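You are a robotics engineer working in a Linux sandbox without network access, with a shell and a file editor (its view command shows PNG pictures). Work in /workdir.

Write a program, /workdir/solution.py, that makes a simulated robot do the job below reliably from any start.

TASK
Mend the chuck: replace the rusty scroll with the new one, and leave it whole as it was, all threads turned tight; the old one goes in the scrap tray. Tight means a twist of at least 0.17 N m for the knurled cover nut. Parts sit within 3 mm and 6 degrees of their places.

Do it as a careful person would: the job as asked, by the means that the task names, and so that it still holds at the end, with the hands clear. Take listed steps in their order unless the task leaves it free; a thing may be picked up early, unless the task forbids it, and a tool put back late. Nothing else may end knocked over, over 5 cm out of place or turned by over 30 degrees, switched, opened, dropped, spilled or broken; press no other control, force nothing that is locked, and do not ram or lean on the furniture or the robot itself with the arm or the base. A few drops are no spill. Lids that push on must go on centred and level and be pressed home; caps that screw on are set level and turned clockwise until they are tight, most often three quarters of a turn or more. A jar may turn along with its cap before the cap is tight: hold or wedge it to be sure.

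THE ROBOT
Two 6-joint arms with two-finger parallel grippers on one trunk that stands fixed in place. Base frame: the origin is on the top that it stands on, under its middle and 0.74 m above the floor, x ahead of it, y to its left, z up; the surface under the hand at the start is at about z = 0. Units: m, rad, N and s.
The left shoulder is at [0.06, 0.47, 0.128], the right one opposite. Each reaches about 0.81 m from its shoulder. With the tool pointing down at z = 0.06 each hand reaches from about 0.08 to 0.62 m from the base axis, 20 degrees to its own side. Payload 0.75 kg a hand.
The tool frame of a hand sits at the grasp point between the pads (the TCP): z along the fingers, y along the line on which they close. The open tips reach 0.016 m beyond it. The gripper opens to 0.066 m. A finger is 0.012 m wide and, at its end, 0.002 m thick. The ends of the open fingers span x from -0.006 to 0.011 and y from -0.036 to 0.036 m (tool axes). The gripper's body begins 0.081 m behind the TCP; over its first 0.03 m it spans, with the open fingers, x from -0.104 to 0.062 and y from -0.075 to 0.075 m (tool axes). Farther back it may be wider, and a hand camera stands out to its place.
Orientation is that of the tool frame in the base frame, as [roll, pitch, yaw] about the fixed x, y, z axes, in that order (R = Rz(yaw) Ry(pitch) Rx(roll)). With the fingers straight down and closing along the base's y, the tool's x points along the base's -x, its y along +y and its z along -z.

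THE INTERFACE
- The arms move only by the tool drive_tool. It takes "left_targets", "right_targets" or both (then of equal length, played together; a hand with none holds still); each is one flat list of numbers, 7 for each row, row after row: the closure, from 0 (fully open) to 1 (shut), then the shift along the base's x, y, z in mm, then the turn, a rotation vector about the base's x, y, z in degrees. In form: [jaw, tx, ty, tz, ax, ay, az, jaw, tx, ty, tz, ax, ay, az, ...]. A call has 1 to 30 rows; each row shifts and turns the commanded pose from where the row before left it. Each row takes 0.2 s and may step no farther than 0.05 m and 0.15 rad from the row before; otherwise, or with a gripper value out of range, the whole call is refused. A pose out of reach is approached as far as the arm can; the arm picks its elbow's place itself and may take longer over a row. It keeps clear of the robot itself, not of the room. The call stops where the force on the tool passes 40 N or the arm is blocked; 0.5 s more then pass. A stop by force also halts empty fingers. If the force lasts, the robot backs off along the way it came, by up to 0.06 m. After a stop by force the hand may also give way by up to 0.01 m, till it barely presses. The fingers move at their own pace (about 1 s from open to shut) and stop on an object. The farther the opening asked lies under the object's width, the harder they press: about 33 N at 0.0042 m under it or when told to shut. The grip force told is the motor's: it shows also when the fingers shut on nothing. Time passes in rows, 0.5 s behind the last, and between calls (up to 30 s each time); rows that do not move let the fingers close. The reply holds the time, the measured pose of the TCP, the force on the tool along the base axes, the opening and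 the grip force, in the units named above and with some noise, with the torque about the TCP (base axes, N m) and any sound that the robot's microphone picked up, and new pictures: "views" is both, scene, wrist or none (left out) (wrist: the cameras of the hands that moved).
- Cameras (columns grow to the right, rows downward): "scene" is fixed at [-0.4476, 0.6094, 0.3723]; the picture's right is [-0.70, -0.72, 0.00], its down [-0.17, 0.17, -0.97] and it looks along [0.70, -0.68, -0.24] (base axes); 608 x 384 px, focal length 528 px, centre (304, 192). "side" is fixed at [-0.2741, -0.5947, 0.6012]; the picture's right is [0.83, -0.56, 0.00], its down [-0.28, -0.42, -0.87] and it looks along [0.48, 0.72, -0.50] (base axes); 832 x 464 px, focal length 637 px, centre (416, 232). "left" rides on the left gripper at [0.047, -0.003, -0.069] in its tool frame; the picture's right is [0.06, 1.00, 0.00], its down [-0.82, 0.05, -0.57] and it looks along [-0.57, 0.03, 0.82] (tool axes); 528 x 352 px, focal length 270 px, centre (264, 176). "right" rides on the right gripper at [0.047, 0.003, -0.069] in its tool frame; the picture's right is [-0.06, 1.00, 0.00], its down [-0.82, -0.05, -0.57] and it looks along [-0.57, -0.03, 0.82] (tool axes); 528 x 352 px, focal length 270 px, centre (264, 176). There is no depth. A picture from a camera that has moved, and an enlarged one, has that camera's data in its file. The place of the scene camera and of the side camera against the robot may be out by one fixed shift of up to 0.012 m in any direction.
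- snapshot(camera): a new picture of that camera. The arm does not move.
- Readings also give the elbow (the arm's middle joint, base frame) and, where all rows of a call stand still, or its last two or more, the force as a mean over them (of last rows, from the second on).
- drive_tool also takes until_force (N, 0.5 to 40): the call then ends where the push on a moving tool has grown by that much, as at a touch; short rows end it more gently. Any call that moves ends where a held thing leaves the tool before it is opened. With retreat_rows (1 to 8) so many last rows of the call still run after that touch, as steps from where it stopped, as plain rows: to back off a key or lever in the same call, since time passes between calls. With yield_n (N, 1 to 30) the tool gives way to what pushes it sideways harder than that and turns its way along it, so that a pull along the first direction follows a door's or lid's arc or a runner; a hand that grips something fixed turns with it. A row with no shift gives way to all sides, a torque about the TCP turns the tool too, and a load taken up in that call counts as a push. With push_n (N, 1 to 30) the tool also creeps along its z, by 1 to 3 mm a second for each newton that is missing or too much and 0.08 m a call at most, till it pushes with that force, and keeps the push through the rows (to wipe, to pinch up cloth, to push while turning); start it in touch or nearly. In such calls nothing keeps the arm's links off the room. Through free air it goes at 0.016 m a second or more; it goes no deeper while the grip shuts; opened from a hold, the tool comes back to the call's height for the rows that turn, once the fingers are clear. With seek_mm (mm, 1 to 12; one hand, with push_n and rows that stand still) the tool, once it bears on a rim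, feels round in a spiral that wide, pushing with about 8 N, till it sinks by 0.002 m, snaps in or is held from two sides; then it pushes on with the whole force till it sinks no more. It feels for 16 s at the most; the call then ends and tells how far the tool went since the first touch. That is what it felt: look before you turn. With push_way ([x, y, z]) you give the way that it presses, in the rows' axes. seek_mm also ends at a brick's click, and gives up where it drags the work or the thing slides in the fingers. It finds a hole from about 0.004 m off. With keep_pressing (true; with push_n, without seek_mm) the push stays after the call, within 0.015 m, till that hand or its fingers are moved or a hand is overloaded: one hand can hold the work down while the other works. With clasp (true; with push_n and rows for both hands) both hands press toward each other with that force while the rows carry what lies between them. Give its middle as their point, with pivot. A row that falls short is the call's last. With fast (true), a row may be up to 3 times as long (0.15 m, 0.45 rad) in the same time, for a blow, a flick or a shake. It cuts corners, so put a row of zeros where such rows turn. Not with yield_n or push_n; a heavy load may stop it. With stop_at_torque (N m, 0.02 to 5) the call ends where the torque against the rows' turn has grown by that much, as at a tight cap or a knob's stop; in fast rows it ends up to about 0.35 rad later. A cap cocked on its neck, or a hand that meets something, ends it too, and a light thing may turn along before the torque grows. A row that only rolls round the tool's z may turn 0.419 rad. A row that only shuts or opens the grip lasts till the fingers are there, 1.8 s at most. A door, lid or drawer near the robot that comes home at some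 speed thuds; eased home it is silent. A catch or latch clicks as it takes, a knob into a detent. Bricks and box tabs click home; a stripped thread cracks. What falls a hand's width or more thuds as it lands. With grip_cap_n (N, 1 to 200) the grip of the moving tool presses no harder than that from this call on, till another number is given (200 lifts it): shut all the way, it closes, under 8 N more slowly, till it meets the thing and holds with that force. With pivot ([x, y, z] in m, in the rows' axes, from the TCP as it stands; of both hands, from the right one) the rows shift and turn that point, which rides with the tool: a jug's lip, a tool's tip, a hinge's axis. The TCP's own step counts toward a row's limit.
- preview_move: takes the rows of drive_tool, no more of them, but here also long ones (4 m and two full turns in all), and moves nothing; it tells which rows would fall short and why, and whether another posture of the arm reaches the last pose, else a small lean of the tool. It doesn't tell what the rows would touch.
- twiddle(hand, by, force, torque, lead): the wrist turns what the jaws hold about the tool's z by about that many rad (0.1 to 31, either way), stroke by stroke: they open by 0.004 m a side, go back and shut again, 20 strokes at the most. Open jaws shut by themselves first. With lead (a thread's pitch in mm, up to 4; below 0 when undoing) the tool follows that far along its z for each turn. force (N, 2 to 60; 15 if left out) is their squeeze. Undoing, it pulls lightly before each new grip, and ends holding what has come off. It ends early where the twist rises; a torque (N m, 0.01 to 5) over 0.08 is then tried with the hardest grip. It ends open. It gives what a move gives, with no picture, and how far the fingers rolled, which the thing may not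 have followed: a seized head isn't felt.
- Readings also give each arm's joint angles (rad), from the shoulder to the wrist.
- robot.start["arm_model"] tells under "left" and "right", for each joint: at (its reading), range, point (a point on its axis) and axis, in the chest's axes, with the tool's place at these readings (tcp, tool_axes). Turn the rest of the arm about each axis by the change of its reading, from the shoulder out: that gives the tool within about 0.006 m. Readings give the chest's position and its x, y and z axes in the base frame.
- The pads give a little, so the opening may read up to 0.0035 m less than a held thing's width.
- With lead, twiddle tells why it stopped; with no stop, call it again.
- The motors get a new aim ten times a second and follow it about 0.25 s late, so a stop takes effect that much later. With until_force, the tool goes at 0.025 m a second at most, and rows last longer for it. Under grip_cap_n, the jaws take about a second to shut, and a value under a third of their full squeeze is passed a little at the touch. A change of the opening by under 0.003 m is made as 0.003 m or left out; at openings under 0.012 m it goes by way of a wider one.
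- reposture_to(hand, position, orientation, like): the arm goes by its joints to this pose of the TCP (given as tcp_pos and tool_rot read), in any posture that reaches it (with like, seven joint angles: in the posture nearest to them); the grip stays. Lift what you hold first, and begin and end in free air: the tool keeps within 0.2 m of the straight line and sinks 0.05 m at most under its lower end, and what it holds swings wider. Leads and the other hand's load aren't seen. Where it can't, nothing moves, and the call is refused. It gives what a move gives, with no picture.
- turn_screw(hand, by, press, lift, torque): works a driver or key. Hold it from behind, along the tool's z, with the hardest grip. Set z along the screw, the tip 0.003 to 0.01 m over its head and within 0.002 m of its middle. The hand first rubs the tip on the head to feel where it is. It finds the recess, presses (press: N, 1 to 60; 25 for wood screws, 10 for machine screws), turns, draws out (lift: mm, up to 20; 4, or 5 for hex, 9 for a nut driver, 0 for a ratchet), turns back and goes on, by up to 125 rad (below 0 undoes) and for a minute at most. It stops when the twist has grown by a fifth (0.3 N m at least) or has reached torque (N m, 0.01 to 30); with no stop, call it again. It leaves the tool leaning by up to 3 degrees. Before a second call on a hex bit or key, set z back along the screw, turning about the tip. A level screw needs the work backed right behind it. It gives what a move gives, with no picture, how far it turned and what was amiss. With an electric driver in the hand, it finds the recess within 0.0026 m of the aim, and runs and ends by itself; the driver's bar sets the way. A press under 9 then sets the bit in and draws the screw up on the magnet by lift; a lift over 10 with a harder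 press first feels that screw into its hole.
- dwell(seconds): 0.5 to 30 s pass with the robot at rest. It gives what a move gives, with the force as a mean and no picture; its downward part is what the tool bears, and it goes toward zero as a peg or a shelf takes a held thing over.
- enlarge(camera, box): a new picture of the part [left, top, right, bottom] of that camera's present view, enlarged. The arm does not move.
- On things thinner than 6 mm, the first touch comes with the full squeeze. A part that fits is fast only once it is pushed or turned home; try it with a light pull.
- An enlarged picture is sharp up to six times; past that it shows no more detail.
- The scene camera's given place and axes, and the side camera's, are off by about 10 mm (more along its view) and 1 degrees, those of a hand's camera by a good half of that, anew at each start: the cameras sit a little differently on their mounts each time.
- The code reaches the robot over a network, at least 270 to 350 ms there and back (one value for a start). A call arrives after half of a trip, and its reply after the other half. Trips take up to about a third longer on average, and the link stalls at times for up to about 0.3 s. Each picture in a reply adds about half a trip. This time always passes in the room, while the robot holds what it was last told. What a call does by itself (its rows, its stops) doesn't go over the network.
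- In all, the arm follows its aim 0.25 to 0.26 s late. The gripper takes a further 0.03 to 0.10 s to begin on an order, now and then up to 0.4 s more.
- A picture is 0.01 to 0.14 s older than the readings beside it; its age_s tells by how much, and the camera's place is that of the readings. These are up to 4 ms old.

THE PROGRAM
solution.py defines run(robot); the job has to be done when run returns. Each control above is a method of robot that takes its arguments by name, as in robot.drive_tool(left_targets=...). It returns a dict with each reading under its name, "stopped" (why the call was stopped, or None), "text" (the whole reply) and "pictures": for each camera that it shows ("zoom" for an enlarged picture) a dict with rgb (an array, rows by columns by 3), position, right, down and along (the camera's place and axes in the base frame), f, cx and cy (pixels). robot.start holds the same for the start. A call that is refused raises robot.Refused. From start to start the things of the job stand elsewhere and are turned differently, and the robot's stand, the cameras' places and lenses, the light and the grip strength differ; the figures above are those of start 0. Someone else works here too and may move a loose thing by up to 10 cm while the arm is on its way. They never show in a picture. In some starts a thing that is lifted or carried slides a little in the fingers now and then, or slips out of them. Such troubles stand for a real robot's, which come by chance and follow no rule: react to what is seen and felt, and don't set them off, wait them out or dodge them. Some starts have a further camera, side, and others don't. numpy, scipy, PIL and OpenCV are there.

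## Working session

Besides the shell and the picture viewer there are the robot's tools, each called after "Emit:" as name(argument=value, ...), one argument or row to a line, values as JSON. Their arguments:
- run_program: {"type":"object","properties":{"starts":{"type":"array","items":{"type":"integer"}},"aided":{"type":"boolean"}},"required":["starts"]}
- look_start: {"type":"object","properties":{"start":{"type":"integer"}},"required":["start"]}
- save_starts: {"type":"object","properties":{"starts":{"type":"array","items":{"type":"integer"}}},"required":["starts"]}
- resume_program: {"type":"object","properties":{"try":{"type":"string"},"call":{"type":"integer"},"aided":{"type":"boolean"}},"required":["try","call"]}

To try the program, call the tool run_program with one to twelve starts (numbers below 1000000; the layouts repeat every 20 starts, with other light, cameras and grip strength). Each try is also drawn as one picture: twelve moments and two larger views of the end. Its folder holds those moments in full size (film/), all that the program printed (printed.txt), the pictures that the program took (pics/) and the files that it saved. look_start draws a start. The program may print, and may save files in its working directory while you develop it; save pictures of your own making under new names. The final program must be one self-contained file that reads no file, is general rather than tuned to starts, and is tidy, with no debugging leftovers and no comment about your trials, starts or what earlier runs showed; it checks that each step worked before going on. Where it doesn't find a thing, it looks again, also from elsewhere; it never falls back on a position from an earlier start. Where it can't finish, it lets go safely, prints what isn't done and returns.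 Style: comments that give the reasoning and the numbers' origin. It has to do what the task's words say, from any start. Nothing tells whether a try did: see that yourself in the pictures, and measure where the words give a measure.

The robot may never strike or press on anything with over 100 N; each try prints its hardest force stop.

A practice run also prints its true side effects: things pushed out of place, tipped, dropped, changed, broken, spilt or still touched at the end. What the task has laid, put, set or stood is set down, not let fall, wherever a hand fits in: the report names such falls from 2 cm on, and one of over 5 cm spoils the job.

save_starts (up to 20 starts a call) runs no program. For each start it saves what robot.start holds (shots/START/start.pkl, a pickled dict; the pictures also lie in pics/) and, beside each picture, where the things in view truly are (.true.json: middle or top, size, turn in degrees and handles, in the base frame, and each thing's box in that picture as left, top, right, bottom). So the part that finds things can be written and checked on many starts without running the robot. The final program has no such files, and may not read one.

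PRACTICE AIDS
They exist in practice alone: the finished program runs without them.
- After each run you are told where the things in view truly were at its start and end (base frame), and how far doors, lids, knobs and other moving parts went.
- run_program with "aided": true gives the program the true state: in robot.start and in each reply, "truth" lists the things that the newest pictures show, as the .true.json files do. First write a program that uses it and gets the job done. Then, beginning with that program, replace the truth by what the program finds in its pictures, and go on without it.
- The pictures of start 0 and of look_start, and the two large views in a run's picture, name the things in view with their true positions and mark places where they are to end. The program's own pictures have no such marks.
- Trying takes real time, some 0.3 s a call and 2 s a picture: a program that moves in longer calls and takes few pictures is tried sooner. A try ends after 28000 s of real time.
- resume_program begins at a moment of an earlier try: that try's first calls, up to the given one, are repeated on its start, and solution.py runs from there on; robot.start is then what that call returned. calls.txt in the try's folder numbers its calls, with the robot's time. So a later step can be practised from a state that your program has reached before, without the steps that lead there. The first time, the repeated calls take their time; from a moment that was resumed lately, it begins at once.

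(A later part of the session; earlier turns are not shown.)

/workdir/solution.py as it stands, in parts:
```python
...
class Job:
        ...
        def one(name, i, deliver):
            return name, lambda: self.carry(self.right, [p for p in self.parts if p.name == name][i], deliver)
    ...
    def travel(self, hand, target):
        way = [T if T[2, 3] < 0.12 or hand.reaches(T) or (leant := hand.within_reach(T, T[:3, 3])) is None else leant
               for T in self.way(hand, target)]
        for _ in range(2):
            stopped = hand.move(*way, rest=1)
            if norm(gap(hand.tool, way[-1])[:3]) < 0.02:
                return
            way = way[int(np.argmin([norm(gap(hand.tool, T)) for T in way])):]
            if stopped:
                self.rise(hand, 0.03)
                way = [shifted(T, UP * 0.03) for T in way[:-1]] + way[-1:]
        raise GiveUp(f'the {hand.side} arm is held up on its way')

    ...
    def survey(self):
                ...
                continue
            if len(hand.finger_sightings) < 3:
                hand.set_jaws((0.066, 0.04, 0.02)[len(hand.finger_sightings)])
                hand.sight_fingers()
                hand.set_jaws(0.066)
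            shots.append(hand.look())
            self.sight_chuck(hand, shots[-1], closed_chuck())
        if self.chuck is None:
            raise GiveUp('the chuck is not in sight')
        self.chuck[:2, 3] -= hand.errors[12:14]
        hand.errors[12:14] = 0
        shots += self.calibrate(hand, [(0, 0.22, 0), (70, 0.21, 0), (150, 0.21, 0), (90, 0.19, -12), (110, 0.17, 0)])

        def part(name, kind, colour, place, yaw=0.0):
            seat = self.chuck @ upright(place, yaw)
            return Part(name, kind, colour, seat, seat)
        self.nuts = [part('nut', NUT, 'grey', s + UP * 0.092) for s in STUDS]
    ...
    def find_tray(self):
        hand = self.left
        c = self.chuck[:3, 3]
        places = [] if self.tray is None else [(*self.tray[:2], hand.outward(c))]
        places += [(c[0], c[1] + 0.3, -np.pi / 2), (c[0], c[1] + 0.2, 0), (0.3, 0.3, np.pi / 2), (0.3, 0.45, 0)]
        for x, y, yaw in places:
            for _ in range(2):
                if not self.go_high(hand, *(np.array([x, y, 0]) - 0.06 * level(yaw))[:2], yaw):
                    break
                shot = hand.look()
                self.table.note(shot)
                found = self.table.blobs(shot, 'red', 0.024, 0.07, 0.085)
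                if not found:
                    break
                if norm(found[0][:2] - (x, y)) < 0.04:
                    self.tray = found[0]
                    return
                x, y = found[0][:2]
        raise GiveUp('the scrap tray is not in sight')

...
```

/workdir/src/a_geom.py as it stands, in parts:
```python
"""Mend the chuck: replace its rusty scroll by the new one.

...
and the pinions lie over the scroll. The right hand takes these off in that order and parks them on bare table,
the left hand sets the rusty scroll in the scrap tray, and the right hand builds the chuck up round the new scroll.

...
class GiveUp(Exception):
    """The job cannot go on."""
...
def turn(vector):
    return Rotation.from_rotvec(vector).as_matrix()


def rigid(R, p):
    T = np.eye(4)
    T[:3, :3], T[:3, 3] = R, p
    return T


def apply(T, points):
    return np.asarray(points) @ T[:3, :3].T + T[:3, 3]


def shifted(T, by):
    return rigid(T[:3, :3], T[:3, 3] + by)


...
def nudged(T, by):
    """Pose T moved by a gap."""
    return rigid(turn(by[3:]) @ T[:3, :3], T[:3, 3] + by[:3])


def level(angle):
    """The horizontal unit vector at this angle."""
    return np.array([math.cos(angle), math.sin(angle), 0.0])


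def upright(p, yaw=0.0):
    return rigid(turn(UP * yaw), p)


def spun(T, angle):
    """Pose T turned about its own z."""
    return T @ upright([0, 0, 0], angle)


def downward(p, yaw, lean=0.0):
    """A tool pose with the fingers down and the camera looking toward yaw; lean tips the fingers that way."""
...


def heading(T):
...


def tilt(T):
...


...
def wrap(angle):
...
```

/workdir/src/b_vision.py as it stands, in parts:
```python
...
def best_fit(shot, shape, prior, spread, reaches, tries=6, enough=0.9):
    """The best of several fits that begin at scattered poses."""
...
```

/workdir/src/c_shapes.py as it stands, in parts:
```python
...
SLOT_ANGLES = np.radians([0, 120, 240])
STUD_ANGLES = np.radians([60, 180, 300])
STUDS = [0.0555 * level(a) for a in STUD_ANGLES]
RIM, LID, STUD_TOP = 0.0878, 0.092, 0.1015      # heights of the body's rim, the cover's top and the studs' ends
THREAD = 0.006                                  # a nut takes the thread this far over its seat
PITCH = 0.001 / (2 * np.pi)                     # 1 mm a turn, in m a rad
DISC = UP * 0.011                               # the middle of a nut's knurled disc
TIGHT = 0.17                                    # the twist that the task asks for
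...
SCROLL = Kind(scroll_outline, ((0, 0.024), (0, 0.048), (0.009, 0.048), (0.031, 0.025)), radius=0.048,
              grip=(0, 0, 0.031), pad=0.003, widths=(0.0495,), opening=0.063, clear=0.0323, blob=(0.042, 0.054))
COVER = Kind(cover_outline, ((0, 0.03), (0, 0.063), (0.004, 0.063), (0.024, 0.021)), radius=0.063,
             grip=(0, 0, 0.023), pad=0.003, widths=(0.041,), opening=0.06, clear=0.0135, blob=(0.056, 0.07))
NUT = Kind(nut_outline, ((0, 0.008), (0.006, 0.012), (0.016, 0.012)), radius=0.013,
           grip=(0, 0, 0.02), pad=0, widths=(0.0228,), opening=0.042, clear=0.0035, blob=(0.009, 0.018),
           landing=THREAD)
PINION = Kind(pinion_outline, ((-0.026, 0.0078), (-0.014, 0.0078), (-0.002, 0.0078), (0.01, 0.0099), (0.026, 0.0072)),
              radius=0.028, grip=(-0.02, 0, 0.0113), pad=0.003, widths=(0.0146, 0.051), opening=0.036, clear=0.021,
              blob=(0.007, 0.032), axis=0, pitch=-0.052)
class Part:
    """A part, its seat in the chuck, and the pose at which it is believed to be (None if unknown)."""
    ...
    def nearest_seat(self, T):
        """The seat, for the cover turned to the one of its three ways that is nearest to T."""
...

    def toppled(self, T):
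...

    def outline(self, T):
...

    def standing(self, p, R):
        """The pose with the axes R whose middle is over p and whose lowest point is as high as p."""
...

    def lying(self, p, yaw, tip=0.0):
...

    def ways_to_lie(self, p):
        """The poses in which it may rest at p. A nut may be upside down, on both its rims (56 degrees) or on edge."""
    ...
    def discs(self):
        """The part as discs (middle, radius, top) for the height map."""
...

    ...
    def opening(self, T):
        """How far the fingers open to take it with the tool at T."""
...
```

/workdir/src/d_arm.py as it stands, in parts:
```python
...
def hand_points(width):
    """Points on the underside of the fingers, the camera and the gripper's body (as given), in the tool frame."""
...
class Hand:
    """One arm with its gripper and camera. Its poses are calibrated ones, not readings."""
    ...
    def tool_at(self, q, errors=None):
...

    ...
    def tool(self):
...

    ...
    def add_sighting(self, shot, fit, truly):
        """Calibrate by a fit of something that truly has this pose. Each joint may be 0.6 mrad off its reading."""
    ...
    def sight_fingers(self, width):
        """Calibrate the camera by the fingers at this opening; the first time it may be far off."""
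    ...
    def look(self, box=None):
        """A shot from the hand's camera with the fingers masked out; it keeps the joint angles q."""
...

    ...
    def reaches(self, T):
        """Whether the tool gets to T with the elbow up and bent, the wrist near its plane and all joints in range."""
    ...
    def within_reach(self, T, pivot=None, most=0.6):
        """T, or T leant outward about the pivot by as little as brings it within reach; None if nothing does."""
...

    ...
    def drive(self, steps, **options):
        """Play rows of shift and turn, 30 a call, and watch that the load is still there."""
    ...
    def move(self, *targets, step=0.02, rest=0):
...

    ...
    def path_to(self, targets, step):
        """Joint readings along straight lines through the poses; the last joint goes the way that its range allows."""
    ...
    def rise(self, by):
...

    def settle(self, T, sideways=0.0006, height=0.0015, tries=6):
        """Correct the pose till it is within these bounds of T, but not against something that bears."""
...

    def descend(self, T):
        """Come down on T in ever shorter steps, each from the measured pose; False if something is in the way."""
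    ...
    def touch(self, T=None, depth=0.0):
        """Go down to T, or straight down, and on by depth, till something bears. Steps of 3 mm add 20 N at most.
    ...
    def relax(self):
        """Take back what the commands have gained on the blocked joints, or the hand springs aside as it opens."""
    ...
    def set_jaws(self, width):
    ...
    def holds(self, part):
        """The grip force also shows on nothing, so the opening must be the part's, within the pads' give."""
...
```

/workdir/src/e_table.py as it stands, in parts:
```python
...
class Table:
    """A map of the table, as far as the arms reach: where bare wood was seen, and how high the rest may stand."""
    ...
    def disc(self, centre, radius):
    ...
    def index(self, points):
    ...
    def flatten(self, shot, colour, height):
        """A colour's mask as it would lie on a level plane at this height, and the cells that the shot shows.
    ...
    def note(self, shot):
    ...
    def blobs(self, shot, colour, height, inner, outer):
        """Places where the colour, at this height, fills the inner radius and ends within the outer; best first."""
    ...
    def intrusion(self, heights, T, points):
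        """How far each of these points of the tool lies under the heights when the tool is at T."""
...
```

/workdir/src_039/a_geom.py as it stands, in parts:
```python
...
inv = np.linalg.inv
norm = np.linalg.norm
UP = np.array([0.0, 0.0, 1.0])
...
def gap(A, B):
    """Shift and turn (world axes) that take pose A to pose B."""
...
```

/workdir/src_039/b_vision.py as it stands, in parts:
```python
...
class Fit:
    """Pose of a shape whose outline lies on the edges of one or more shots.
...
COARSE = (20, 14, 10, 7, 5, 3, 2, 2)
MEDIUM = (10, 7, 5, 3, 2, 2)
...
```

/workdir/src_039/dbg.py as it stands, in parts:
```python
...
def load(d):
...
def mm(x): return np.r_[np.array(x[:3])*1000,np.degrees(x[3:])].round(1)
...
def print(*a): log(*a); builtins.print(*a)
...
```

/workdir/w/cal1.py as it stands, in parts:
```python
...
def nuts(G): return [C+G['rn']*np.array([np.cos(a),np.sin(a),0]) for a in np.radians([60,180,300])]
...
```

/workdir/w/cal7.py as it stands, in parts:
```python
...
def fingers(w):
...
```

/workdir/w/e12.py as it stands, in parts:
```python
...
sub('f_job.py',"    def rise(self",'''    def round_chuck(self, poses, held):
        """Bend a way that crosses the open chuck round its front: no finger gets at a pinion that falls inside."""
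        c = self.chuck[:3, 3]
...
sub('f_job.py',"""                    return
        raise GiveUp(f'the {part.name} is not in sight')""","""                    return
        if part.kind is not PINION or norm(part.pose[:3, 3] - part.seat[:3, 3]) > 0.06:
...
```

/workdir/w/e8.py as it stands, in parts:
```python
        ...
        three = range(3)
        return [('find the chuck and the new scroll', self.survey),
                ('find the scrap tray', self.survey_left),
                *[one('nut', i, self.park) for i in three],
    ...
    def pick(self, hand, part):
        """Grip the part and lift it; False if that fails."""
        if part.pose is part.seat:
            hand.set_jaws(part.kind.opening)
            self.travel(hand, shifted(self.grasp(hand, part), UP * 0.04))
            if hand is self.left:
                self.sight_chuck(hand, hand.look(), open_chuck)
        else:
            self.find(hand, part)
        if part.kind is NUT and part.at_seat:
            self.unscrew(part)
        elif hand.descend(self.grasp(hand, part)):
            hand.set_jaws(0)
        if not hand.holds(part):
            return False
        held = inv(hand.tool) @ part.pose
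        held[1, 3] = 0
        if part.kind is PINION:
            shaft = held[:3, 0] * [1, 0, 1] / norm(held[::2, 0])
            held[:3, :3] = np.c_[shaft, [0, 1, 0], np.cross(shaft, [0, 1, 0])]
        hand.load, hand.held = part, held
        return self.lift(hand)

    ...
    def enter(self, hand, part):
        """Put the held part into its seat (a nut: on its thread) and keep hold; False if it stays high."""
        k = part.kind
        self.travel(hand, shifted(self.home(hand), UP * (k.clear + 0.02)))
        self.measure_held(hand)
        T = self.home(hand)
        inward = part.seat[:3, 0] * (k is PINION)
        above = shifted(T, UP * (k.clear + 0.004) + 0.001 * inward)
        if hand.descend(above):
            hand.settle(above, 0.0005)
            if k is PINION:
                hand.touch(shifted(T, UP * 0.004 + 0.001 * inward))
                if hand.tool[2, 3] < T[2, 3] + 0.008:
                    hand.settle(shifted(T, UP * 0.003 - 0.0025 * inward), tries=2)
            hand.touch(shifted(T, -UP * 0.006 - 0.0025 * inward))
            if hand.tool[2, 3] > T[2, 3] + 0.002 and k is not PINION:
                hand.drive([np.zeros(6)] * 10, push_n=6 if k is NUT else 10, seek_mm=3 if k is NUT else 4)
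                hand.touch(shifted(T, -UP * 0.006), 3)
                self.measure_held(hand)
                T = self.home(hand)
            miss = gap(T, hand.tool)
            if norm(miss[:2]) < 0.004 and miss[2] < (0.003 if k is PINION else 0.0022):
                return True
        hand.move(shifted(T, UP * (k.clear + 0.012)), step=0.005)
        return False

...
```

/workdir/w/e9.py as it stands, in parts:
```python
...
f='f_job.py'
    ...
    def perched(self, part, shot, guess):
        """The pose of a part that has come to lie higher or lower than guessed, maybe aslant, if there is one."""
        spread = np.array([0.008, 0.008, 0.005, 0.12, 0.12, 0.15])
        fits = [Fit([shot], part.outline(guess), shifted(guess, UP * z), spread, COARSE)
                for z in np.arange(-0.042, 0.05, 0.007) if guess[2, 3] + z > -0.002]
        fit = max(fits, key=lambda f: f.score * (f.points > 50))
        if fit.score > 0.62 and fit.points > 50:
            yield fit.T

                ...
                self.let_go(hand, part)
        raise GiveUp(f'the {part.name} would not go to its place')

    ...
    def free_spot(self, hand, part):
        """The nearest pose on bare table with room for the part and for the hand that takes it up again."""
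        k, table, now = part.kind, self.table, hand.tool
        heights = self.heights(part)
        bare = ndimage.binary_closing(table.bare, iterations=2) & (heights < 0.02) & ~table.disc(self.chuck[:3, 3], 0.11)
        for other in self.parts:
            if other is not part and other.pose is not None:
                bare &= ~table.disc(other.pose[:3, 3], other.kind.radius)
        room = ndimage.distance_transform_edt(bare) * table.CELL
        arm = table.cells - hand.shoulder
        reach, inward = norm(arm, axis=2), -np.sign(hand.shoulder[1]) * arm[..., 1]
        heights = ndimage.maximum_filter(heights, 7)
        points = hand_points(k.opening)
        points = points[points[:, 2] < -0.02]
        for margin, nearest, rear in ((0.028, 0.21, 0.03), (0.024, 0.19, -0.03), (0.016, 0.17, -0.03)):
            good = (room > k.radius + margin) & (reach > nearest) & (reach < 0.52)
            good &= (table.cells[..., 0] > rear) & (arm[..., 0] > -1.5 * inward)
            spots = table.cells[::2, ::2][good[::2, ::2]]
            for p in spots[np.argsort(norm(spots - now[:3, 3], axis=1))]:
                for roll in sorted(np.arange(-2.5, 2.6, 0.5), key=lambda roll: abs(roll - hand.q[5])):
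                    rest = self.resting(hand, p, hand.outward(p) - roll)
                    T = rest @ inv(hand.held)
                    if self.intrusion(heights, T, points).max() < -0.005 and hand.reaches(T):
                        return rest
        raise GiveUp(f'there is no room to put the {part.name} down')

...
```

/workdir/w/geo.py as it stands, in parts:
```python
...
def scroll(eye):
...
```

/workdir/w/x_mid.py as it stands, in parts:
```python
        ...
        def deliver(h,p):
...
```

```bash
cd /workdir && cat > src/f_job.py <<'EOF'


# --------------------------------------------------------------------------------------------------------- The job

HIGH = 0.3          # at this height the fingertips pass over everything on the table
TALL = 0.18         # a way that needs more than this crosses something taller than the chuck
NEAREST = 0.19      # nearer to its shoulder than this, a hand would meet its own arm
MOST_LEAN = 0.63    # leant further, the camera or the gripper's body would come down on the table
STROKE = 5.6        # of the last joint's full turn, this much is used on a nut

# Places (x, y, yaw in degrees) from which the right camera covers its half of the table. They overlap, so that what
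# the fingers hide in one view shows in another, and they differ in posture, as the calibration needs.
LOOKOUTS = [(0.17, -0.2, 90), (0.14, -0.25, 0), (0.22, -0.33, -40), (0.3, -0.42, 110), (0.22, -0.25, 190),
            (0.32, -0.56, 20)]
FINGER_VIEWS = (OPEN, 0.04, 0.02)


class Job:
    def __init__(self, robot):
        self.right, self.left = Hand(robot, 'right'), Hand(robot, 'left')
        self.table = Table()
        self.chuck = None       # its pose
        self.tray = None        # its middle
        self.barred = []        # grasps on the way to which a hand met something
        # The seats are given in the chuck's frame here, and moved once the chuck has been found.
        ordinals = ('first', 'second', 'third')
        self.nuts = [Part(f'{nth} nut', NUT, 'grey', upright(s + UP * LID)) for nth, s in zip(ordinals, STUDS)]
        self.cover = Part('cover', COVER, 'green', upright(UP * 0.088))
        self.pinions = [Part(f'{nth} pinion', PINION, 'black', upright(0.056 * level(a) + UP * 0.077, a + np.pi))
                        for nth, a in zip(ordinals, SLOT_ANGLES)]
        self.old = Part('rusty scroll', SCROLL, 'rust', upright(UP * 0.0555))
        self.new = Part('new scroll', SCROLL, 'steel', upright(UP * 0.0555))
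        self.parts = [*self.nuts, self.cover, *self.pinions, self.old, self.new]

    def steps(self):
        """The whole job, in its order, as (description, action)."""
        def each(verb, parts, deliver):
            return [(f'{verb} the {p.name}', functools.partial(self.carry, self.right, p, deliver)) for p in parts]
        return [('find the chuck and the new scroll', self.survey),
                ('find the scrap tray', self.survey_left),
                *each('take off', [*self.nuts, self.cover, *self.pinions], self.park),
                ('put the rusty scroll in the scrap tray', self.scrap),
                *each('fit', [self.new, *self.pinions, self.cover], self.insert),
                *each('screw on and tighten', self.nuts, self.screw_on)]

    # Keeping clear. The arms know nothing of the room, so every low move is laid over a height map.

    def heights(self, without=None):
        """The height map. The robot's own are the mast at the origin, which leans back, and the arms' feet."""
        things = [((0, 0), 0.055, 0.11), (self.right.shoulder, 0.09, 0.2), (self.left.shoulder, 0.09, 0.2)]
        things += [((-0.39 * (z - 0.11), 0), 0.025, z + 0.02) for z in np.arange(0.11, 0.5, 0.04)]
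        things += [(self.chuck[:3, 3], 0.118, 0.004), (self.chuck[:3, 3], 0.066, STUD_TOP)]     # plate and body
        if self.tray is not None:
            things.append((self.tray, 0.108, 0.032))
        things += [disc for p in self.parts if p.pose is not None and p is not without for disc in p.discs()]
        return self.table.heights(things)

    def way(self, hand, target):
        """Poses that lead to the target, or as low over it as is clear. The way is kept low, as a part may slip out:
        it rises only where something stands, and draws in toward the shoulder to get round what is tall."""
        heights = ndimage.maximum_filter(self.heights(hand.load), 7)        # 12 mm to spare at the sides
        points = hand_points(hand.width)
        if hand.load:
            points = np.vstack([points, apply(hand.held, hand.load.kind.hull)])

        def clear(T):       # 16 mm to spare below, as a moving arm sags by up to 10 mm
            return T[2, 3] + max(0, self.table.intrusion(heights, T, points).max() + 0.016)
        corners = [hand.tool] + [hand.tool_at(q) for q in hand.path_to([target], 0.015)]
        if hand.load and hand.load.kind is PINION:
            corners = self.round_chuck(corners, hand.held)
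        low = min(hand.tool[2, 3], target[2, 3])
        for T in corners[1:-1]:
            reach, outward = norm(T[:2, 3] - hand.shoulder[:2]), level(hand.outward(T[:3, 3]))
            for r in np.arange(max(reach, NEAREST), NEAREST - 0.005, -0.01):
                T[:3, 3] = hand.shoulder + r * outward + UP * low
                if clear(T) < max(TALL, low + 0.001):
                    break
        poses = corners[:1]
        for A, B in zip(corners, corners[1:]):
            n = math.ceil(norm(gap(A, B)[:2]) / 0.02 + 1e-6)
            poses += [nudged(A, gap(A, B) * k / n) for k in range(1, n + 1)]
        # Rise once and sink once, and always rise before moving on.
        need = np.array([clear(T) for T in poses])
        need[1:-1] = ndimage.maximum_filter1d(need, 3)[1:-1]
        need = np.minimum(np.maximum.accumulate(need), np.maximum.accumulate(need[::-1])[::-1])
        way = []
        for i, T in enumerate(poses):
            for z in (need[i], need[i:i + 2].max()):
                pose = shifted(T, UP * (z - T[2, 3]))
                if not way or norm(gap(way[-1], pose)) > 0.001:
                    way.append(pose)
        return way

    def round_chuck(self, poses, held):
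        """Bend a way that crosses the open chuck round its front: no finger gets at a pinion that falls inside."""
        c = self.chuck[:3, 3]
        places = np.array([(T @ held)[:3, 3] for T in poses]) * [1, 1, 0]
        if norm(places - c, axis=1).min() > 0.05:       # the cavity's radius is 0.048
            return poses
        ends = [math.atan2(*(p - c)[1::-1]) for p in places[[0, -1]]]
        corners = np.array([places[0], *(c + 0.08 * level(a) for a in np.linspace(*ends, 12)), places[-1]])
        along = np.r_[0, np.cumsum(norm(np.diff(corners, axis=0), axis=1))]
        bent = np.transpose([np.interp(np.linspace(0, along[-1], len(poses)), along, x) for x in corners.T])
        return [shifted(T, by) for T, by in zip(poses, bent - places)]

    def travel(self, hand, target):
        """Go the way to the target, leaning where it is too high to reach. After a stop, try once more, higher."""
        way = []
        for T in self.way(hand, target):
            leant = hand.within_reach(T) if T[2, 3] > 0.12 else None
            way.append(T if leant is None else leant)
        for _ in range(2):
            stopped = hand.move(*way, rest=1)
            if norm(gap(hand.tool, way[-1])[:3]) < 0.02:
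                return
            way = way[int(np.argmin([norm(gap(hand.tool, T)) for T in way])):]
            if stopped:
                hand.rise(0.03)
                way = [shifted(T, UP * 0.03) for T in way[:-1]] + way[-1:]
        raise GiveUp(f'the {hand.side} arm is held up on its way')

    @staticmethod
    def go_high(hand, x, y, yaw):
        """Go straight up and then to a place above everything; False if that is out of reach."""
        T = hand.within_reach(downward([x, y, HIGH], yaw))
        if T is None:
            return False
        first = hand.within_reach(shifted(hand.tool, UP * max(0, HIGH - 0.01 - hand.tool[2, 3])))
        hand.move(*([] if first is None else [first]), T, step=0.03, rest=2)
        return True

    def withdraw(self, hand):
        """Take the hand up in front of its own shoulder, out of the other's way."""
        x, y, _ = hand.shoulder
        self.go_high(hand, x + 0.2, y * 0.8, 0)

    # Finding the chuck and the tray

    def survey(self):
        """Find the chuck, calibrate the right arm by it, map the table and find the new scroll."""
        hand = self.right
        self.withdraw(self.left)
        shots = [self.sight(hand) for x, y, yaw in LOOKOUTS if self.go_high(hand, x, y, math.radians(yaw))]
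        if self.chuck is None:
            raise GiveUp('the chuck is not in sight')
        # The first sighting was rough, and the arm's foot has taken up its error. Hand that back to the chuck.
        self.chuck[:2, 3] -= hand.errors[12:14]
        hand.errors[12:14] = 0
        shots += self.sight_closely(hand, [(0, 0.22, 0), (70, 0.21, 0), (150, 0.21, 0), (90, 0.19, -12), (110, 0.17, 0)])
        for part in self.parts:
            part.seat = self.chuck @ part.seat
            part.pose = None if part is self.new else part.seat
        for shot in shots:
            shot.T = hand.tool_at(shot.q) @ hand.mount
            self.table.note(shot)
        if not any(self.follow_up(hand, self.new, shot) for shot in shots):
            self.find(hand, self.new)

    def survey_left(self):
        """Calibrate the left arm by the chuck while that is still closed, and find the tray."""
        hand, c = self.left, self.chuck[:3, 3]
        self.withdraw(self.right)
        for width in FINGER_VIEWS:
            hand.sight_fingers(width)
        yaw = hand.outward(c)
        self.go_high(hand, *(c - 0.18 * level(yaw))[:2], yaw)
        self.sight(hand)
        yaw = math.degrees(yaw)
        self.sight_closely(hand, [(yaw, 0.22, 0), (yaw + 70, 0.21, 0), (yaw - 60, 0.2, 0), (yaw, 0.17, 0)])
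        self.find_tray()
        self.withdraw(hand)

    def sight(self, hand):
        """Calibrate from where the hand stands, by its fingers if they are still wanted and by the closed chuck."""
        if len(hand.finger_sightings) < len(FINGER_VIEWS):
            hand.sight_fingers(FINGER_VIEWS[len(hand.finger_sightings)])
        shot = hand.look()
        self.sight_chuck(hand, shot, closed_chuck)
        return shot

    def sight_closely(self, hand, views):
        """Sight the chuck in postures like those of the work, given as yaw, height and lean (angles in degrees)."""
        c, shots = self.chuck[:3, 3], []
        for yaw, z, lean in views:
            yaw = math.radians(yaw)
            T = hand.within_reach(downward(c - 0.03 * level(yaw) + UP * z, yaw, math.radians(lean)), c + UP * LID)
            if T is not None:
                hand.move(shifted(T, UP * max(0, hand.tool[2, 3] - T[2, 3]) / 2), T, step=0.03, rest=2)
                shots.append(self.sight(hand))
        if len(hand.sightings) < 3 or not hand.finger_sightings:
            raise GiveUp(f'the {hand.side} camera does not make out the chuck and the fingers')
        return shots

    def sight_chuck(self, hand, shot, shape):
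        """Look for the chuck in the shot and, if it is there, calibrate the arm by it. Till the arm is known it is
        sought at every green spot; the leaflet's drawings of it fail the fit, or do not stand on the table."""
        if len(hand.sightings) > 1:
            priors = [self.chuck]
        else:
            yaws = np.radians(np.arange(0, 360, 15)) if self.chuck is None else [heading(self.chuck)]
            priors = [upright(p, yaw) for p in self.table.blobs(shot, 'green', LID, *COVER.blob)[:4] for yaw in yaws]
        if not priors:
            return
        spread = np.array([0.02] * 3 + [0.08] * 3)      # an uncalibrated camera is some 5 degrees off
        rough = max((Fit(shot, shape, T, spread, COARSE) for T in priors), key=lambda f: f.hits)
        fit = best_fit(shot, shape, rough.T, spread / 2, COARSE)
        if fit.score >= 0.7 and fit.points >= 150 and tilt(fit.T) < 0.25 and abs(fit.T[2, 3]) < 0.06:
            if self.chuck is None:
                self.chuck = upright(fit.T[:3, 3] * [1, 1, 0], heading(fit.T))
            hand.add_sighting(shot, fit, self.chuck)

    def find_tray(self):
        """Look for the red tray, 0.15 m square, over the left half of the table. It counts once it has been
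        seen from right above; the camera looks back under the hand, so the TCP stands 0.06 m short of it."""
        hand, c = self.left, self.chuck[:3, 3]
        places = [] if self.tray is None else [(*self.tray[:2], hand.outward(c))]
        places += [(c[0], c[1] + 0.3, -np.pi / 2), (c[0], c[1] + 0.2, 0), (0.3, 0.3, np.pi / 2), (0.3, 0.45, 0)]
        for x, y, yaw in places:
            for _ in range(2):
                if not self.go_high(hand, *(np.array([x, y, 0]) - 0.06 * level(yaw))[:2], yaw):
                    break
                shot = hand.look()
                self.table.note(shot)
                found = self.table.blobs(shot, 'red', 0.024, 0.07, 0.085)
                if not found:
                    break
                if norm(found[0][:2] - (x, y)) < 0.04:
                    self.tray = found[0]
                    return
                x, y = found[0][:2]
        raise GiveUp('the scrap tray is not in sight')

    # Finding and measuring the parts. A loose part is never taken on trust: it may have rolled or been moved.

    def find(self, hand, part):
        """Measure where the part is: at its last known place, else near it, else anywhere on the hand's half."""
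        views = []
        if part.pose is not None:
            if self.inspect(hand, part, part.pose):
                return
            p, yaw = part.pose[:3, 3], heading(hand.tool) + np.pi
            views = [(*(p - 0.08 * level(yaw + a))[:2], yaw + a) for a in (0, 2.1, -2.1)]
        mirror = 1 if hand is self.right else -1
        for x, y, yaw in views + [(x, y * mirror, math.radians(yaw) * mirror) for x, y, yaw in LOOKOUTS]:
            hand.set_jaws(OPEN)
            if self.go_high(hand, x, y, yaw):
                shot = hand.look()
                self.table.note(shot)
                if self.follow_up(hand, part, shot):
                    return
        if part.kind is not PINION or norm(part.pose[:3, 3] - part.seat[:3, 3]) > 0.06:
            raise GiveUp(f'the {part.name} is not in sight')
        part.pose = part.seat       # dark on dark, it may have dropped into its slot unseen; the grip will tell

    def follow_up(self, hand, part, shot):
        """Take a close look at everything in the shot that may be the part."""
        guesses = self.candidates(part, shot)
        if part.kind in (SCROLL, COVER) and part.pose is not None and part.over_seat:
            guesses = itertools.chain(guesses, self.perched(part, shot, part.pose))
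        return any(self.inspect(hand, part, guess) for guess in guesses)

    def candidates(self, part, shot):
        """The poses of the spots, on the table or on the chuck, that have the part's colour and outline
        and are not some other known thing."""
        k, heights = part.kind, self.heights(part)
        others = [p for p in self.parts if p is not part and p.pose is not None]
        tip = 0.02 if k in (NUT, PINION) else 0.12      # the wide parts may lie aslant on something
        for floor in (0, LID):
            for p in self.table.blobs(shot, part.colour, floor + 0.012, *k.blob):
                p = p + UP * floor
                on_chuck = norm(p[:2] - self.chuck[:2, 3]) < 0.065
                taken = any(norm(other.pose[:3, 3] - p) < 0.6 * other.kind.radius + 0.007
                            for other in others if floor == 0 or other.kind is k)
                if taken or on_chuck != (floor > 0) or heights[self.table.index(p)] > floor + 2 * k.radius + 0.01:
                    continue
                spread = [0.006] * 3 + [tip, tip, 0.2]
                fit = self.likeliest(Fit(shot, part.outline(T), T, spread, MEDIUM) for T in part.ways_to_lie(p))
                if fit.score > 0.68 and fit.points > 50:
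                    yield shifted(fit.T, UP * (floor - apply(fit.T, k.hull)[:, 2].min()))

    def perched(self, part, shot, guess):
        """The pose of a part that has come to lie higher or lower than guessed, maybe aslant, if there is one."""
        spread = [0.008, 0.008, 0.005, 0.12, 0.12, 0.15]
        fit = self.likeliest(Fit(shot, part.outline(guess), shifted(guess, UP * z), spread, COARSE)
                             for z in np.arange(-0.042, 0.05, 0.007) if guess[2, 3] + z > -0.002)
        if fit.score > 0.62 and fit.points > 50:
            yield fit.T

    @staticmethod
    def likeliest(fits):
        """The best fit of those that rest on enough points not to be chance."""
        return max(fits, key=lambda f: f.score * (f.points > 50))

    def inspect(self, hand, part, guess):
        """Hover over the guessed pose and fit the part's outline, till it is seen from right over its grasp, where
        what is left of the arm's error cancels. On success the part's pose is set."""
        before = part.pose
        for _ in range(5):
            part.pose = guess
            T = None if guess is None else self.grasp(hand, part)
            if T is None:
                break
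            hand.set_jaws(part.opening(T))
            self.travel(hand, shifted(T, UP * 0.045))
            shot = hand.look()
            self.table.note(shot)
            spread = np.r_[0.005, 0.005, 0.003, [0.06 if tilt(guess) > 0.08 else 0.015] * 2, 0.1]
            fit = best_fit(shot, part.outline(guess), guess, spread, COARSE, tries=8, enough=0.8)
            if part.kind is NUT and not part.at_seat:
                # Upside down a nut shows the same two circles and more, so that reading is given a start.
                T = fit.T @ rigid(turn([0, np.pi, 0]), 2 * DISC)
                flipped = best_fit(shot, part.outline(T), T, spread, COARSE, tries=3)
                fit = max(fit, flipped, key=lambda f: f.score + 0.1 * part.toppled(f.T))
            if fit.score < (0.5 if part.over_seat else 0.6) or fit.points < 40:     # the chuck hides some edges
                guess = next(itertools.chain(self.candidates(part, shot), self.perched(part, shot, guess)), None)
            elif norm(gap(guess, fit.T)[:3]) > 0.008:
                guess = fit.T
            else:
                part.pose = fit.T
                return True
        part.pose = before
        return False

    @staticmethod
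    def measure_held(hand):
        """Fit the part in the fingers. The pads fix it along y and about x; it may slide down, and a pinion may
        droop about its tail. The known pose is given a start over those."""
        k = hand.load.kind
        if (k is NUT and abs(hand.skew) > 0.3) or (k is PINION and hand.held[0, 0] > -0.5):
            return      # held this way, the fingers hide it
        shot = hand.look(MIDDLE if k in (NUT, PINION) else None)
        shot.T = hand.mount
        spread = np.array([0.002, 0.0004, 0.003, 0.01, 0.008 if k is PINION else 0.04, 0.08 if k is COVER else 0.005])
        fits = [Fit(shot, k.outline, shifted(hand.held, UP * slide), spread, COARSE) for slide in np.arange(4) * 0.004]
        fit = max(fits, key=lambda f: f.score + 0.1 * (f is fits[0]))
        if k is PINION and fit.score < 0.5:
            spread[4] = 0.08
            drooped = [nudged(hand.held, np.array([0, 0, 0.017, 0, 1, 0]) * a) for a in (0.15, 0.3, 0.45, 0.6)]
            fits = [fit] + [Fit(shot, k.outline, T, spread, COARSE) for T in drooped]
            fit = max(fits, key=lambda f: f.score + 0.2 * (f is fits[0]))
        if fit.score > 0.45:
            hand.held = fit.T

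    @staticmethod
    def seated(hand, part):
        """Check from above, at two heights if need be, that the part which was let go lies in its seat, a little
        better than the task's 3 mm. If not, it is to be found anew."""
        spread = np.array([0.003, 0.003, 0.001 if part.kind is PINION else 0.002, 0.01, 0.01, 0.03])
        seat = part.nearest_seat(part.pose)
        for _ in range(2):
            fit = best_fit(hand.look(), part.kind.outline, seat, spread, MEDIUM, tries=4, enough=0.85)
            miss = gap(seat, fit.T)
            if fit.score > 0.42 and norm(miss[:2]) < 0.0025 and miss[2] < 0.0028:
                part.pose = part.seat
                return True
            hand.rise(0.012)
        part.pose = seat
        return False

    # Picking up

    def carry(self, hand, part, deliver):
        """Pick the part up and deliver it. Where it slips out, find it and begin again; where it is held
        awkwardly or three times does not go home, put it down for a new grip."""
        misses = 0
        for _ in range(14):
            try:
                if hand.load is None and not self.pick(hand, part):
                    self.let_go(hand, part)
                    part.pose = part.pose.copy()        # no longer taken as built in
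                elif misses == 3 or (hand.awkward and deliver != self.park):
                    misses = 0
                    self.park(hand, part)
                elif deliver(hand, part):
                    return
                else:
                    misses += 1
            except Slipped:
                print(f'The {part.name} slipped out of the fingers; looking for it.')
                part.pose = self.fallen(part, hand.tool @ hand.held)
                self.let_go(hand, part)
        raise GiveUp(f'the {part.name} would not go to its place')

    def fallen(self, part, T):
        """Where a part that fell from the pose T is likely to lie."""
        if norm(T[:2, 3] - part.seat[:2, 3]) < 0.01:
            return part.seat if part.kind is PINION else shifted(part.nearest_seat(T), UP * part.kind.landing)
        floor = min(self.heights(part)[self.table.index(T[:3, 3])], T[2, 3])
        return part.lying(np.r_[T[:2, 3], floor if floor > 0.02 else 0], heading(T))

    def grasps(self, hand, part):
        """The ways to take the part, the best first: with the wrist's roll near its middle and no lean."""
        k, pose = part.kind, part.pose
        outward = hand.outward(pose[:3, 3])
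        around = np.radians(sorted(range(-160, 161, 20), key=abs))
        if part.toppled(pose):
            # Grip it across its disc, leaning toward its face. Put down with the opposite lean, it comes upright
            # or nearer to it. The tips stay 5 mm over the table.
            faces = outward + around if tilt(pose) > 2.8 else [math.atan2(pose[1, 2], pose[0, 2])]
            middle = apply(pose, DISC)
            pads = middle + UP * max(0, 0.009 - middle[2])
            poses = [downward(pads, yaw + back * np.pi, lean if back else -lean)
                     for lean in (MOST_LEAN, MOST_LEAN / 2, 0) for yaw in faces for back in (1, 0)]
            return [shifted(T, -0.012 * T[:3, 2] - 0.003 * T[:3, 0]) for T in poses]
        if k is PINION:
            yaws = [0, 0.1, -0.1, 0.2, -0.2, np.pi / 2, -np.pi / 2, np.pi]
        elif k is COVER:        # toward a stud's hole, so that the camera sees how the cover is turned
            to_seat = heading(part.seat) - hand.outward(part.seat[:3, 3])
            yaws = sorted(STUD_ANGLES, key=lambda a: abs(wrap(to_seat + a)))
        else:
            yaws = outward - heading(pose) + around
        leans = (0, 0.25, -0.25, 0.5, -0.5) if k in (NUT, PINION) else (0,)
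        return [pose @ part.grasp(yaw, lean) for lean in leans for yaw in yaws]

    def grasp(self, hand, part):
        """The first grasp that is within reach, also from 0.06 m above, and clear of the neighbours; else the one
        that is least hampered; else None."""
        heights = ndimage.maximum_filter(self.heights(part), 3)
        choices = []
        for T in self.grasps(hand, part):
            above = hand.within_reach(shifted(T, UP * 0.06), most=0.35)
            T = hand.within_reach(T if above is None else rigid(above[:3, :3], T[:3, 3]), most=0.35)
            if T is None:
                continue
            cost = (self.table.intrusion(heights, T, hand_points(part.opening(T))) - 0.002).clip(0).sum()
            cost += 0.03 * sum(norm(gap(T, B) * np.repeat([30, 1], 3)) < 0.5 for B in self.barred)
            if cost == 0 or part.at_seat:
                return T
            choices.append((cost, T))
        return min(choices, key=lambda choice: choice[0])[1] if choices else None

    def pick(self, hand, part):
        """Grip the part and lift it; False if that fails."""
        if not part.built_in:
            self.find(hand, part)
        T = self.grasp(hand, part)
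        if T is None:
            raise GiveUp(f'the {part.name} is out of reach')
        if part.built_in or norm(gap(hand.tool, T)[3:]) > 0.3:
            hand.set_jaws(part.opening(T))
            self.travel(hand, shifted(T, UP * 0.04))
        if part.built_in and hand is self.left:         # this arm has had fewer sightings
            self.sight_chuck(hand, hand.look(), open_chuck)
        if part.kind is NUT and part.at_seat:
            self.unscrew(part)
        elif hand.descend(T):
            hand.set_jaws(0)
        elif hand.tool[2, 3] > T[2, 3] + 0.002:
            self.barred.append(T)
        if not hand.holds(part):
            return False
        # The pads centre the part, and they square a pinion's shaft.
        held = inv(hand.tool) @ part.pose
        held[1, 3] = 0
        if part.kind is PINION and abs(held[1, 0]) < 0.7:
            shaft = held[:3, 0] * [1, 0, 1] / norm(held[::2, 0])
            across = np.array([0, np.sign(held[1, 1]), 0])
            held[:3, :3] = np.c_[shaft, across, np.cross(shaft, across)]
        hand.load, hand.held = part, held
        if part.pose[2, 3] < 0.02:
            self.table.bare |= self.table.disc(part.pose[:3, 3], part.kind.radius + 0.008)
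        return self.lift(hand)

    def lift(self, hand):
        """Draw the part straight up, in steps that feel for a jam, till it is free; False if it is stuck."""
        part, T = hand.load, hand.tool
        height = 0.022 + part.kind.clear * part.at_seat
        for z in [*np.arange(0.004, height - 0.003, 0.007), height]:
            if hand.move(shifted(T, UP * z)) or hand.force[2] < STUCK:
                hand.touch(T, 0.004)
                return False
        self.measure_held(hand)
        return True

    # Putting down

    @staticmethod
    def let_go(hand, part):
        hand.set_jaws(max(part.kind.opening, min(OPEN, hand.width + 0.008)))
        hand.rise(0.035)

    def release(self, hand):
        """Let go of a part that has been put down: first just a little, so that it settles between the fingers."""
        part = hand.load
        hand.relax()
        part.pose = hand.tool @ hand.held
        hand.set_jaws(hand.width + 0.005)
        hand.drive([STILL] * 4)
        self.let_go(hand, part)

    def set_down(self, hand, rest):
        """Lower the part to this pose till it bears, and let go; False if it met something over 6 mm too early."""
        self.travel(hand, shifted(rest @ inv(hand.held), UP * 0.025))
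        self.measure_held(hand)
        T = rest @ inv(hand.held)
        if hand.descend(shifted(T, UP * 0.008)):
            hand.touch(T, 0.009)
            if hand.tool[2, 3] < T[2, 3] + 0.006:
                self.release(hand)
                return True
        hand.rise(0.03)
        return False

    @staticmethod
    def resting(hand, p, yaw):
        """The pose in which to put the load down at p: as it should lie, or as near to that as the hand can lean."""
        lean = np.clip(-hand.skew - hand.load.kind.pitch, -MOST_LEAN, MOST_LEAN)
        return hand.load.standing(p, (downward(p, yaw, lean) @ hand.held)[:3, :3])

    def free_spot(self, hand, part):
        """The nearest pose on bare table with a low way to it and room for the hand, also to take the part again."""
        k, table, now = part.kind, self.table, hand.tool
        heights = self.heights(part)
        bare = ndimage.binary_closing(table.bare, iterations=2) & (heights < 0.02)
        bare &= ~table.disc(self.chuck[:3, 3], 0.11)
        for other in self.parts:
            if other is not part and other.pose is not None:
                bare &= ~table.disc(other.pose[:3, 3], other.kind.radius)
        room = ndimage.distance_transform_edt(bare) * table.CELL
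        arm = table.cells - hand.shoulder
        reach, inward = norm(arm, axis=2), -np.sign(hand.shoulder[1]) * arm[..., 1]
        heights = ndimage.maximum_filter(heights, 7)
        points = hand_points(k.opening)
        points = points[points[:, 2] < -0.02]       # the tips have their room from the margin

        def rests(p):
            for roll in sorted(np.arange(-2.5, 2.6, 0.5), key=lambda roll: abs(roll - hand.q[5])):
                yield self.resting(hand, p, hand.outward(p) - roll)

        def fits(rest):
            poses = [rest @ inv(hand.held)] + [rest @ part.grasp(0)] * (k is PINION)
            return all(table.intrusion(heights, T, points).max() < -0.005 and hand.reaches(T) for T in poses)

        # First ask for an open finger's room all round and an easy posture; on a crowded table, for less.
        wishes = ((0.028, 0.21, 0.03, TALL), (0.024, NEAREST, -0.03, TALL), (0.016, 0.17, -0.03, 0.25))
        for margin, nearest, rear, highest in wishes:
            good = (room > k.radius + margin) & (reach > nearest) & (reach < 0.45)
            good &= (table.cells[..., 0] > rear) & (arm[..., 0] > -inward)
            spots = table.cells[::2, ::2][good[::2, ::2]]
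            for p in spots[np.argsort(norm(spots - now[:3, 3], axis=1))]:
                rest = next(filter(fits, rests(p)), None) if good[table.index(p)] else None
                if rest is None:
                    continue
                way = self.way(hand, shifted(rest @ inv(hand.held), UP * 0.025))
                if all(T[2, 3] < highest for T in way if norm(T[:2, 3] - now[:2, 3]) > 0.1):
                    return rest
                good &= ~table.disc(p, 0.025)
        raise GiveUp(f'there is no room to put the {part.name} down')

    def park(self, hand, part):
        rest = self.free_spot(hand, part)
        if not self.set_down(hand, rest):
            self.table.bare &= ~self.table.disc(rest[:3, 3], part.kind.radius + 0.02)
            return False
        part.pose = part.lying(part.pose[:3, 3] * [1, 1, 0], heading(part.pose))
        return True

    def scrap(self):
        self.withdraw(self.right)
        self.find_tray()
        self.carry(self.left, self.old, self.put_in_tray)
        self.withdraw(self.left)

    def put_in_tray(self, hand, part):
        """Set the part down on the tray's floor. If it meets a wall, or no red shows all round it afterwards
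        (in shadow that looks like rust), the tray has been moved: look for it again."""
        if self.set_down(hand, self.resting(hand, self.tray + UP * 0.004, hand.outward(self.tray))):
            shot, p = hand.look(), part.pose[:3, 3]
            (red, seen), (dull_red, _) = (self.table.flatten(shot, colour, 0.01) for colour in ('red', 'rust'))
            around = seen & self.table.disc(p, 0.064) & ~self.table.disc(p, 0.054)
            if (red | dull_red)[around].sum() > 0.8 * around.sum():
                return True
        elif not self.park(hand, part):
            return False
        self.find_tray()
        return False

    # Building in

    @staticmethod
    def home(hand):
        """The tool's pose that puts the load on its seat. A round part is turned to suit the wrist."""
        part = hand.load
        seat = part.seat
        if part.kind in (SCROLL, NUT):
            yaw = hand.outward(seat[:3, 3]) + (STROKE / 2 if part.kind is NUT else 0)
            seat = upright(seat[:3, 3], yaw - heading(hand.tool) - np.pi + heading(hand.tool @ hand.held))
        elif part.kind is COVER:
            ways = (spun(seat, a) for a in SLOT_ANGLES)
            seat = next((T for T in ways if hand.reaches(T @ inv(hand.held))), seat)
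        return shifted(seat, UP * part.kind.landing) @ inv(hand.held)

    def enter(self, hand, part):
        """Put the held part into its seat (a nut: on its thread) and keep hold; False if it stays high."""
        k = part.kind
        self.travel(hand, shifted(self.home(hand), UP * (k.clear + 0.02)))
        self.measure_held(hand)
        T = self.home(hand)
        inward = part.seat[:3, 0] * (k is PINION)
        above = shifted(T, UP * (k.clear + 0.004) + 0.001 * inward)
        if hand.descend(above):
            hand.settle(above, 0.0005)
            if k is PINION:
                # The head is wider than the slot. It goes down 1 mm clear of the wall and is then drawn out
                # against that, which fixes its place along the shaft.
                hand.touch(shifted(T, UP * 0.004 + 0.001 * inward))
                if hand.tool[2, 3] < T[2, 3] + 0.008:
                    hand.settle(shifted(T, UP * 0.002 - 0.0025 * inward), tries=2)
                    hand.touch(depth=0.012)
            else:
                hand.touch(T, 0.006)
                if hand.tool[2, 3] > T[2, 3] + (0.0007 if k is NUT else 0.002):
                    # It bears on an edge, or has slid in the fingers: feel round for the way in and measure anew.
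                    hand.drive([STILL] * 10, push_n=6 if k is NUT else 10, seek_mm=3 if k is NUT else 4)
                    hand.touch(depth=hand.tool[2, 3] - T[2, 3] + 0.006)
                    self.measure_held(hand)
                    T = self.home(hand)
            miss = gap(T, hand.tool)
            if norm(miss[:2]) < 0.004 and miss[2] < (0.003 if k is PINION else 0.0022):
                return True
        hand.move(shifted(T, UP * (k.clear + 0.012)), step=0.005)
        return False

    def insert(self, hand, part):
        if not self.enter(hand, part):
            return False
        self.release(hand)
        return self.seated(hand, part)

    # The nuts. The wrist turns them stroke by stroke. Between the strokes the fingers go up over the nut, as there is
    # no room to swing them past the cover's hub, and they come down on the stud's axis again.

    def regrip(self, nut, height, roll):
        """Let go of the nut, which stands so high over its seat, turn the wrist to this angle and grip it again."""
        hand = self.right

        def pose(above):
            return downward(nut.seat[:3, 3] + UP * (height + NUT.grip[2] + above), heading(hand.tool) + np.pi)
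        for _ in range(3):
            hand.set_jaws(NUT.opening)
            hand.move(pose(0.003), pose(0.026))
            hand.roll(roll - hand.q[5])
            if hand.descend(pose(0)):
                hand.set_jaws(0)
                if hand.holds(nut):
                    return True
        return False

    def stroke(self, nut, turned, angle, **options):
        """Grip the nut, which stands so many rad off its seat, and turn it; gives the new count and if it stopped."""
        hand = self.right
        if not self.regrip(nut, np.clip(turned * PITCH, 0, THREAD), -math.copysign(STROKE / 2, angle)):
            return turned, False
        before = hand.q[5]
        stopped = hand.roll(angle, **options)
        return turned - (hand.q[5] - before), stopped

    @staticmethod
    def holds_down(hand):
        """Pull lightly: a nut that is on its thread holds the hand down, a loose one comes along."""
        T = hand.tool
        for z in (0.004, 0.007, 0.01):
            hand.move(shifted(T, UP * z))
            if hand.force[2] < PULL:
                break
        return hand.tool[2, 3] < T[2, 3] + 0.003

    def unscrew(self, nut):
        """Turn the nut till it is off its thread, and keep hold of it. A tight one is first broken loose slowly.
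        From its seat the turns are counted; a nut that was found on its stud is tried after each stroke."""
        hand = self.right
        turned = np.clip(nut.pose[2, 3] - nut.seat[2, 3] - 0.003, 0, THREAD - 0.002) / PITCH
        tight = turned == 0
        for _ in range(16):
            if tight:
                turned, tight = self.stroke(nut, 0, -0.5, step=0.1)[0], False
            else:
                turned, tight = self.stroke(nut, turned, -STROKE, stop_at_torque=0.15)
            if not hand.holds(nut):
                return
            z = hand.tool[2, 3]
            counted_off = turned * PITCH > THREAD + 0.0001 and not tight
            if counted_off if nut.built_in else not self.holds_down(hand):
                nut.pose = shifted(nut.seat, UP * (THREAD + hand.tool[2, 3] - z))
                return
        raise GiveUp(f'the {nut.name} does not come off')

    def screw_on(self, hand, nut):
        """Start the nut with one stroke, make sure that it has taken the thread, run it down and tighten it."""
        if not self.enter(hand, nut):
            return False
        before = hand.q[5]
        hand.roll(STROKE / 2 - before, stop_at_torque=0.12)
        if not self.holds_down(hand):
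            return False
        hand.load, nut.pose = None, nut.seat.copy()
        drag = self.run_down(nut, THREAD / PITCH - (hand.q[5] - before))
        tight = drag is not None and self.tighten(nut, drag)
        self.let_go(hand, nut)
        return tight and self.seated(hand, nut)

    def run_down(self, nut, turned):
        """Turn the nut till it bears, slowly in the last stroke. Gives the torque that the wrist's own friction
        reads on a free nut, or None if the nut did not stop within half a turn of its seat."""
        hand, drags = self.right, []
        for _ in range(11):
            step = 0.38 if turned > STROKE + 1 else 0.13
            turned, stopped = self.stroke(nut, turned, STROKE, step=step, stop_at_torque=0.12)
            if not hand.holds(nut):
                break
            if not stopped:
                drags.append(hand.torque[2])
            elif turned < np.pi and drags:
                return np.median(drags)
        return None

    def tighten(self, nut, drag):
        """Turn on in small steps till the pads slide on the knurl, which is at 0.2 to 0.35 N m. The second highest
        reading counts, against noise, and up to three new grips aim at half as much again as is asked."""
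        hand, twists, reached = self.right, [], 0
        for _ in range(4):
            if reached > 1.5 * TIGHT or not self.regrip(nut, 0, 0):
                break
            for _ in range(9):
                hand.roll(0.05)
                twists.append(hand.torque[2] - drag)
            reached = sorted(twists)[-2]
        return reached > TIGHT

    def leave(self):
        """Put down whatever is still held, on a free spot or else straight down, and take both hands away."""
        for hand in (self.right, self.left):
            with contextlib.suppress(GiveUp, Slipped):
                if hand.load:
                    self.park(hand, hand.load)
            with contextlib.suppress(Slipped):
                if hand.load:
                    hand.touch(depth=hand.tool[2, 3])
            if hand.closure == 1:
                hand.set_jaws(min(OPEN, hand.width + 0.016))
            self.withdraw(hand)


def run(robot):
    job = Job(robot)
    steps = job.steps()
    try:
        while steps:
            steps[0][1]()
            steps.pop(0)
        print('The chuck is whole again with the new scroll, and the rusty one is in the scrap tray.')
    except (GiveUp, robot.Refused) as reason:
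        print(f'Stopped: {reason}. Not done:', '; '.join(description for description, _ in steps))
    with contextlib.suppress(robot.Refused):
        job.leave()
EOF
cat src/[a-f]_*.py > /tmp/final.py; python3 -m pyflakes /tmp/final.py; awk 'length>120{print FILENAME": "FNR": "length}' src/[a-f]_*.py; wc -l /tmp/final.py; grep -n 'part.pose = seat' src/f_job.py; grep -n "def nearest_seat" -A4 src/c_shapes.py
```

```text
src/f_job.py: 149: 121
1655 /tmp/final.py
357:        part.pose = seat
138:    def nearest_seat(self, T):
139-        """The seat, for the cover turned to the one of its three ways that is nearest to T."""
140-        ways = SLOT_ANGLES if self.kind is COVER else [0]
141-        return min((spun(self.seat, a) for a in ways), key=lambda S: abs(twist(S, T)))
142-
python3.13: No module named pyflakes
```

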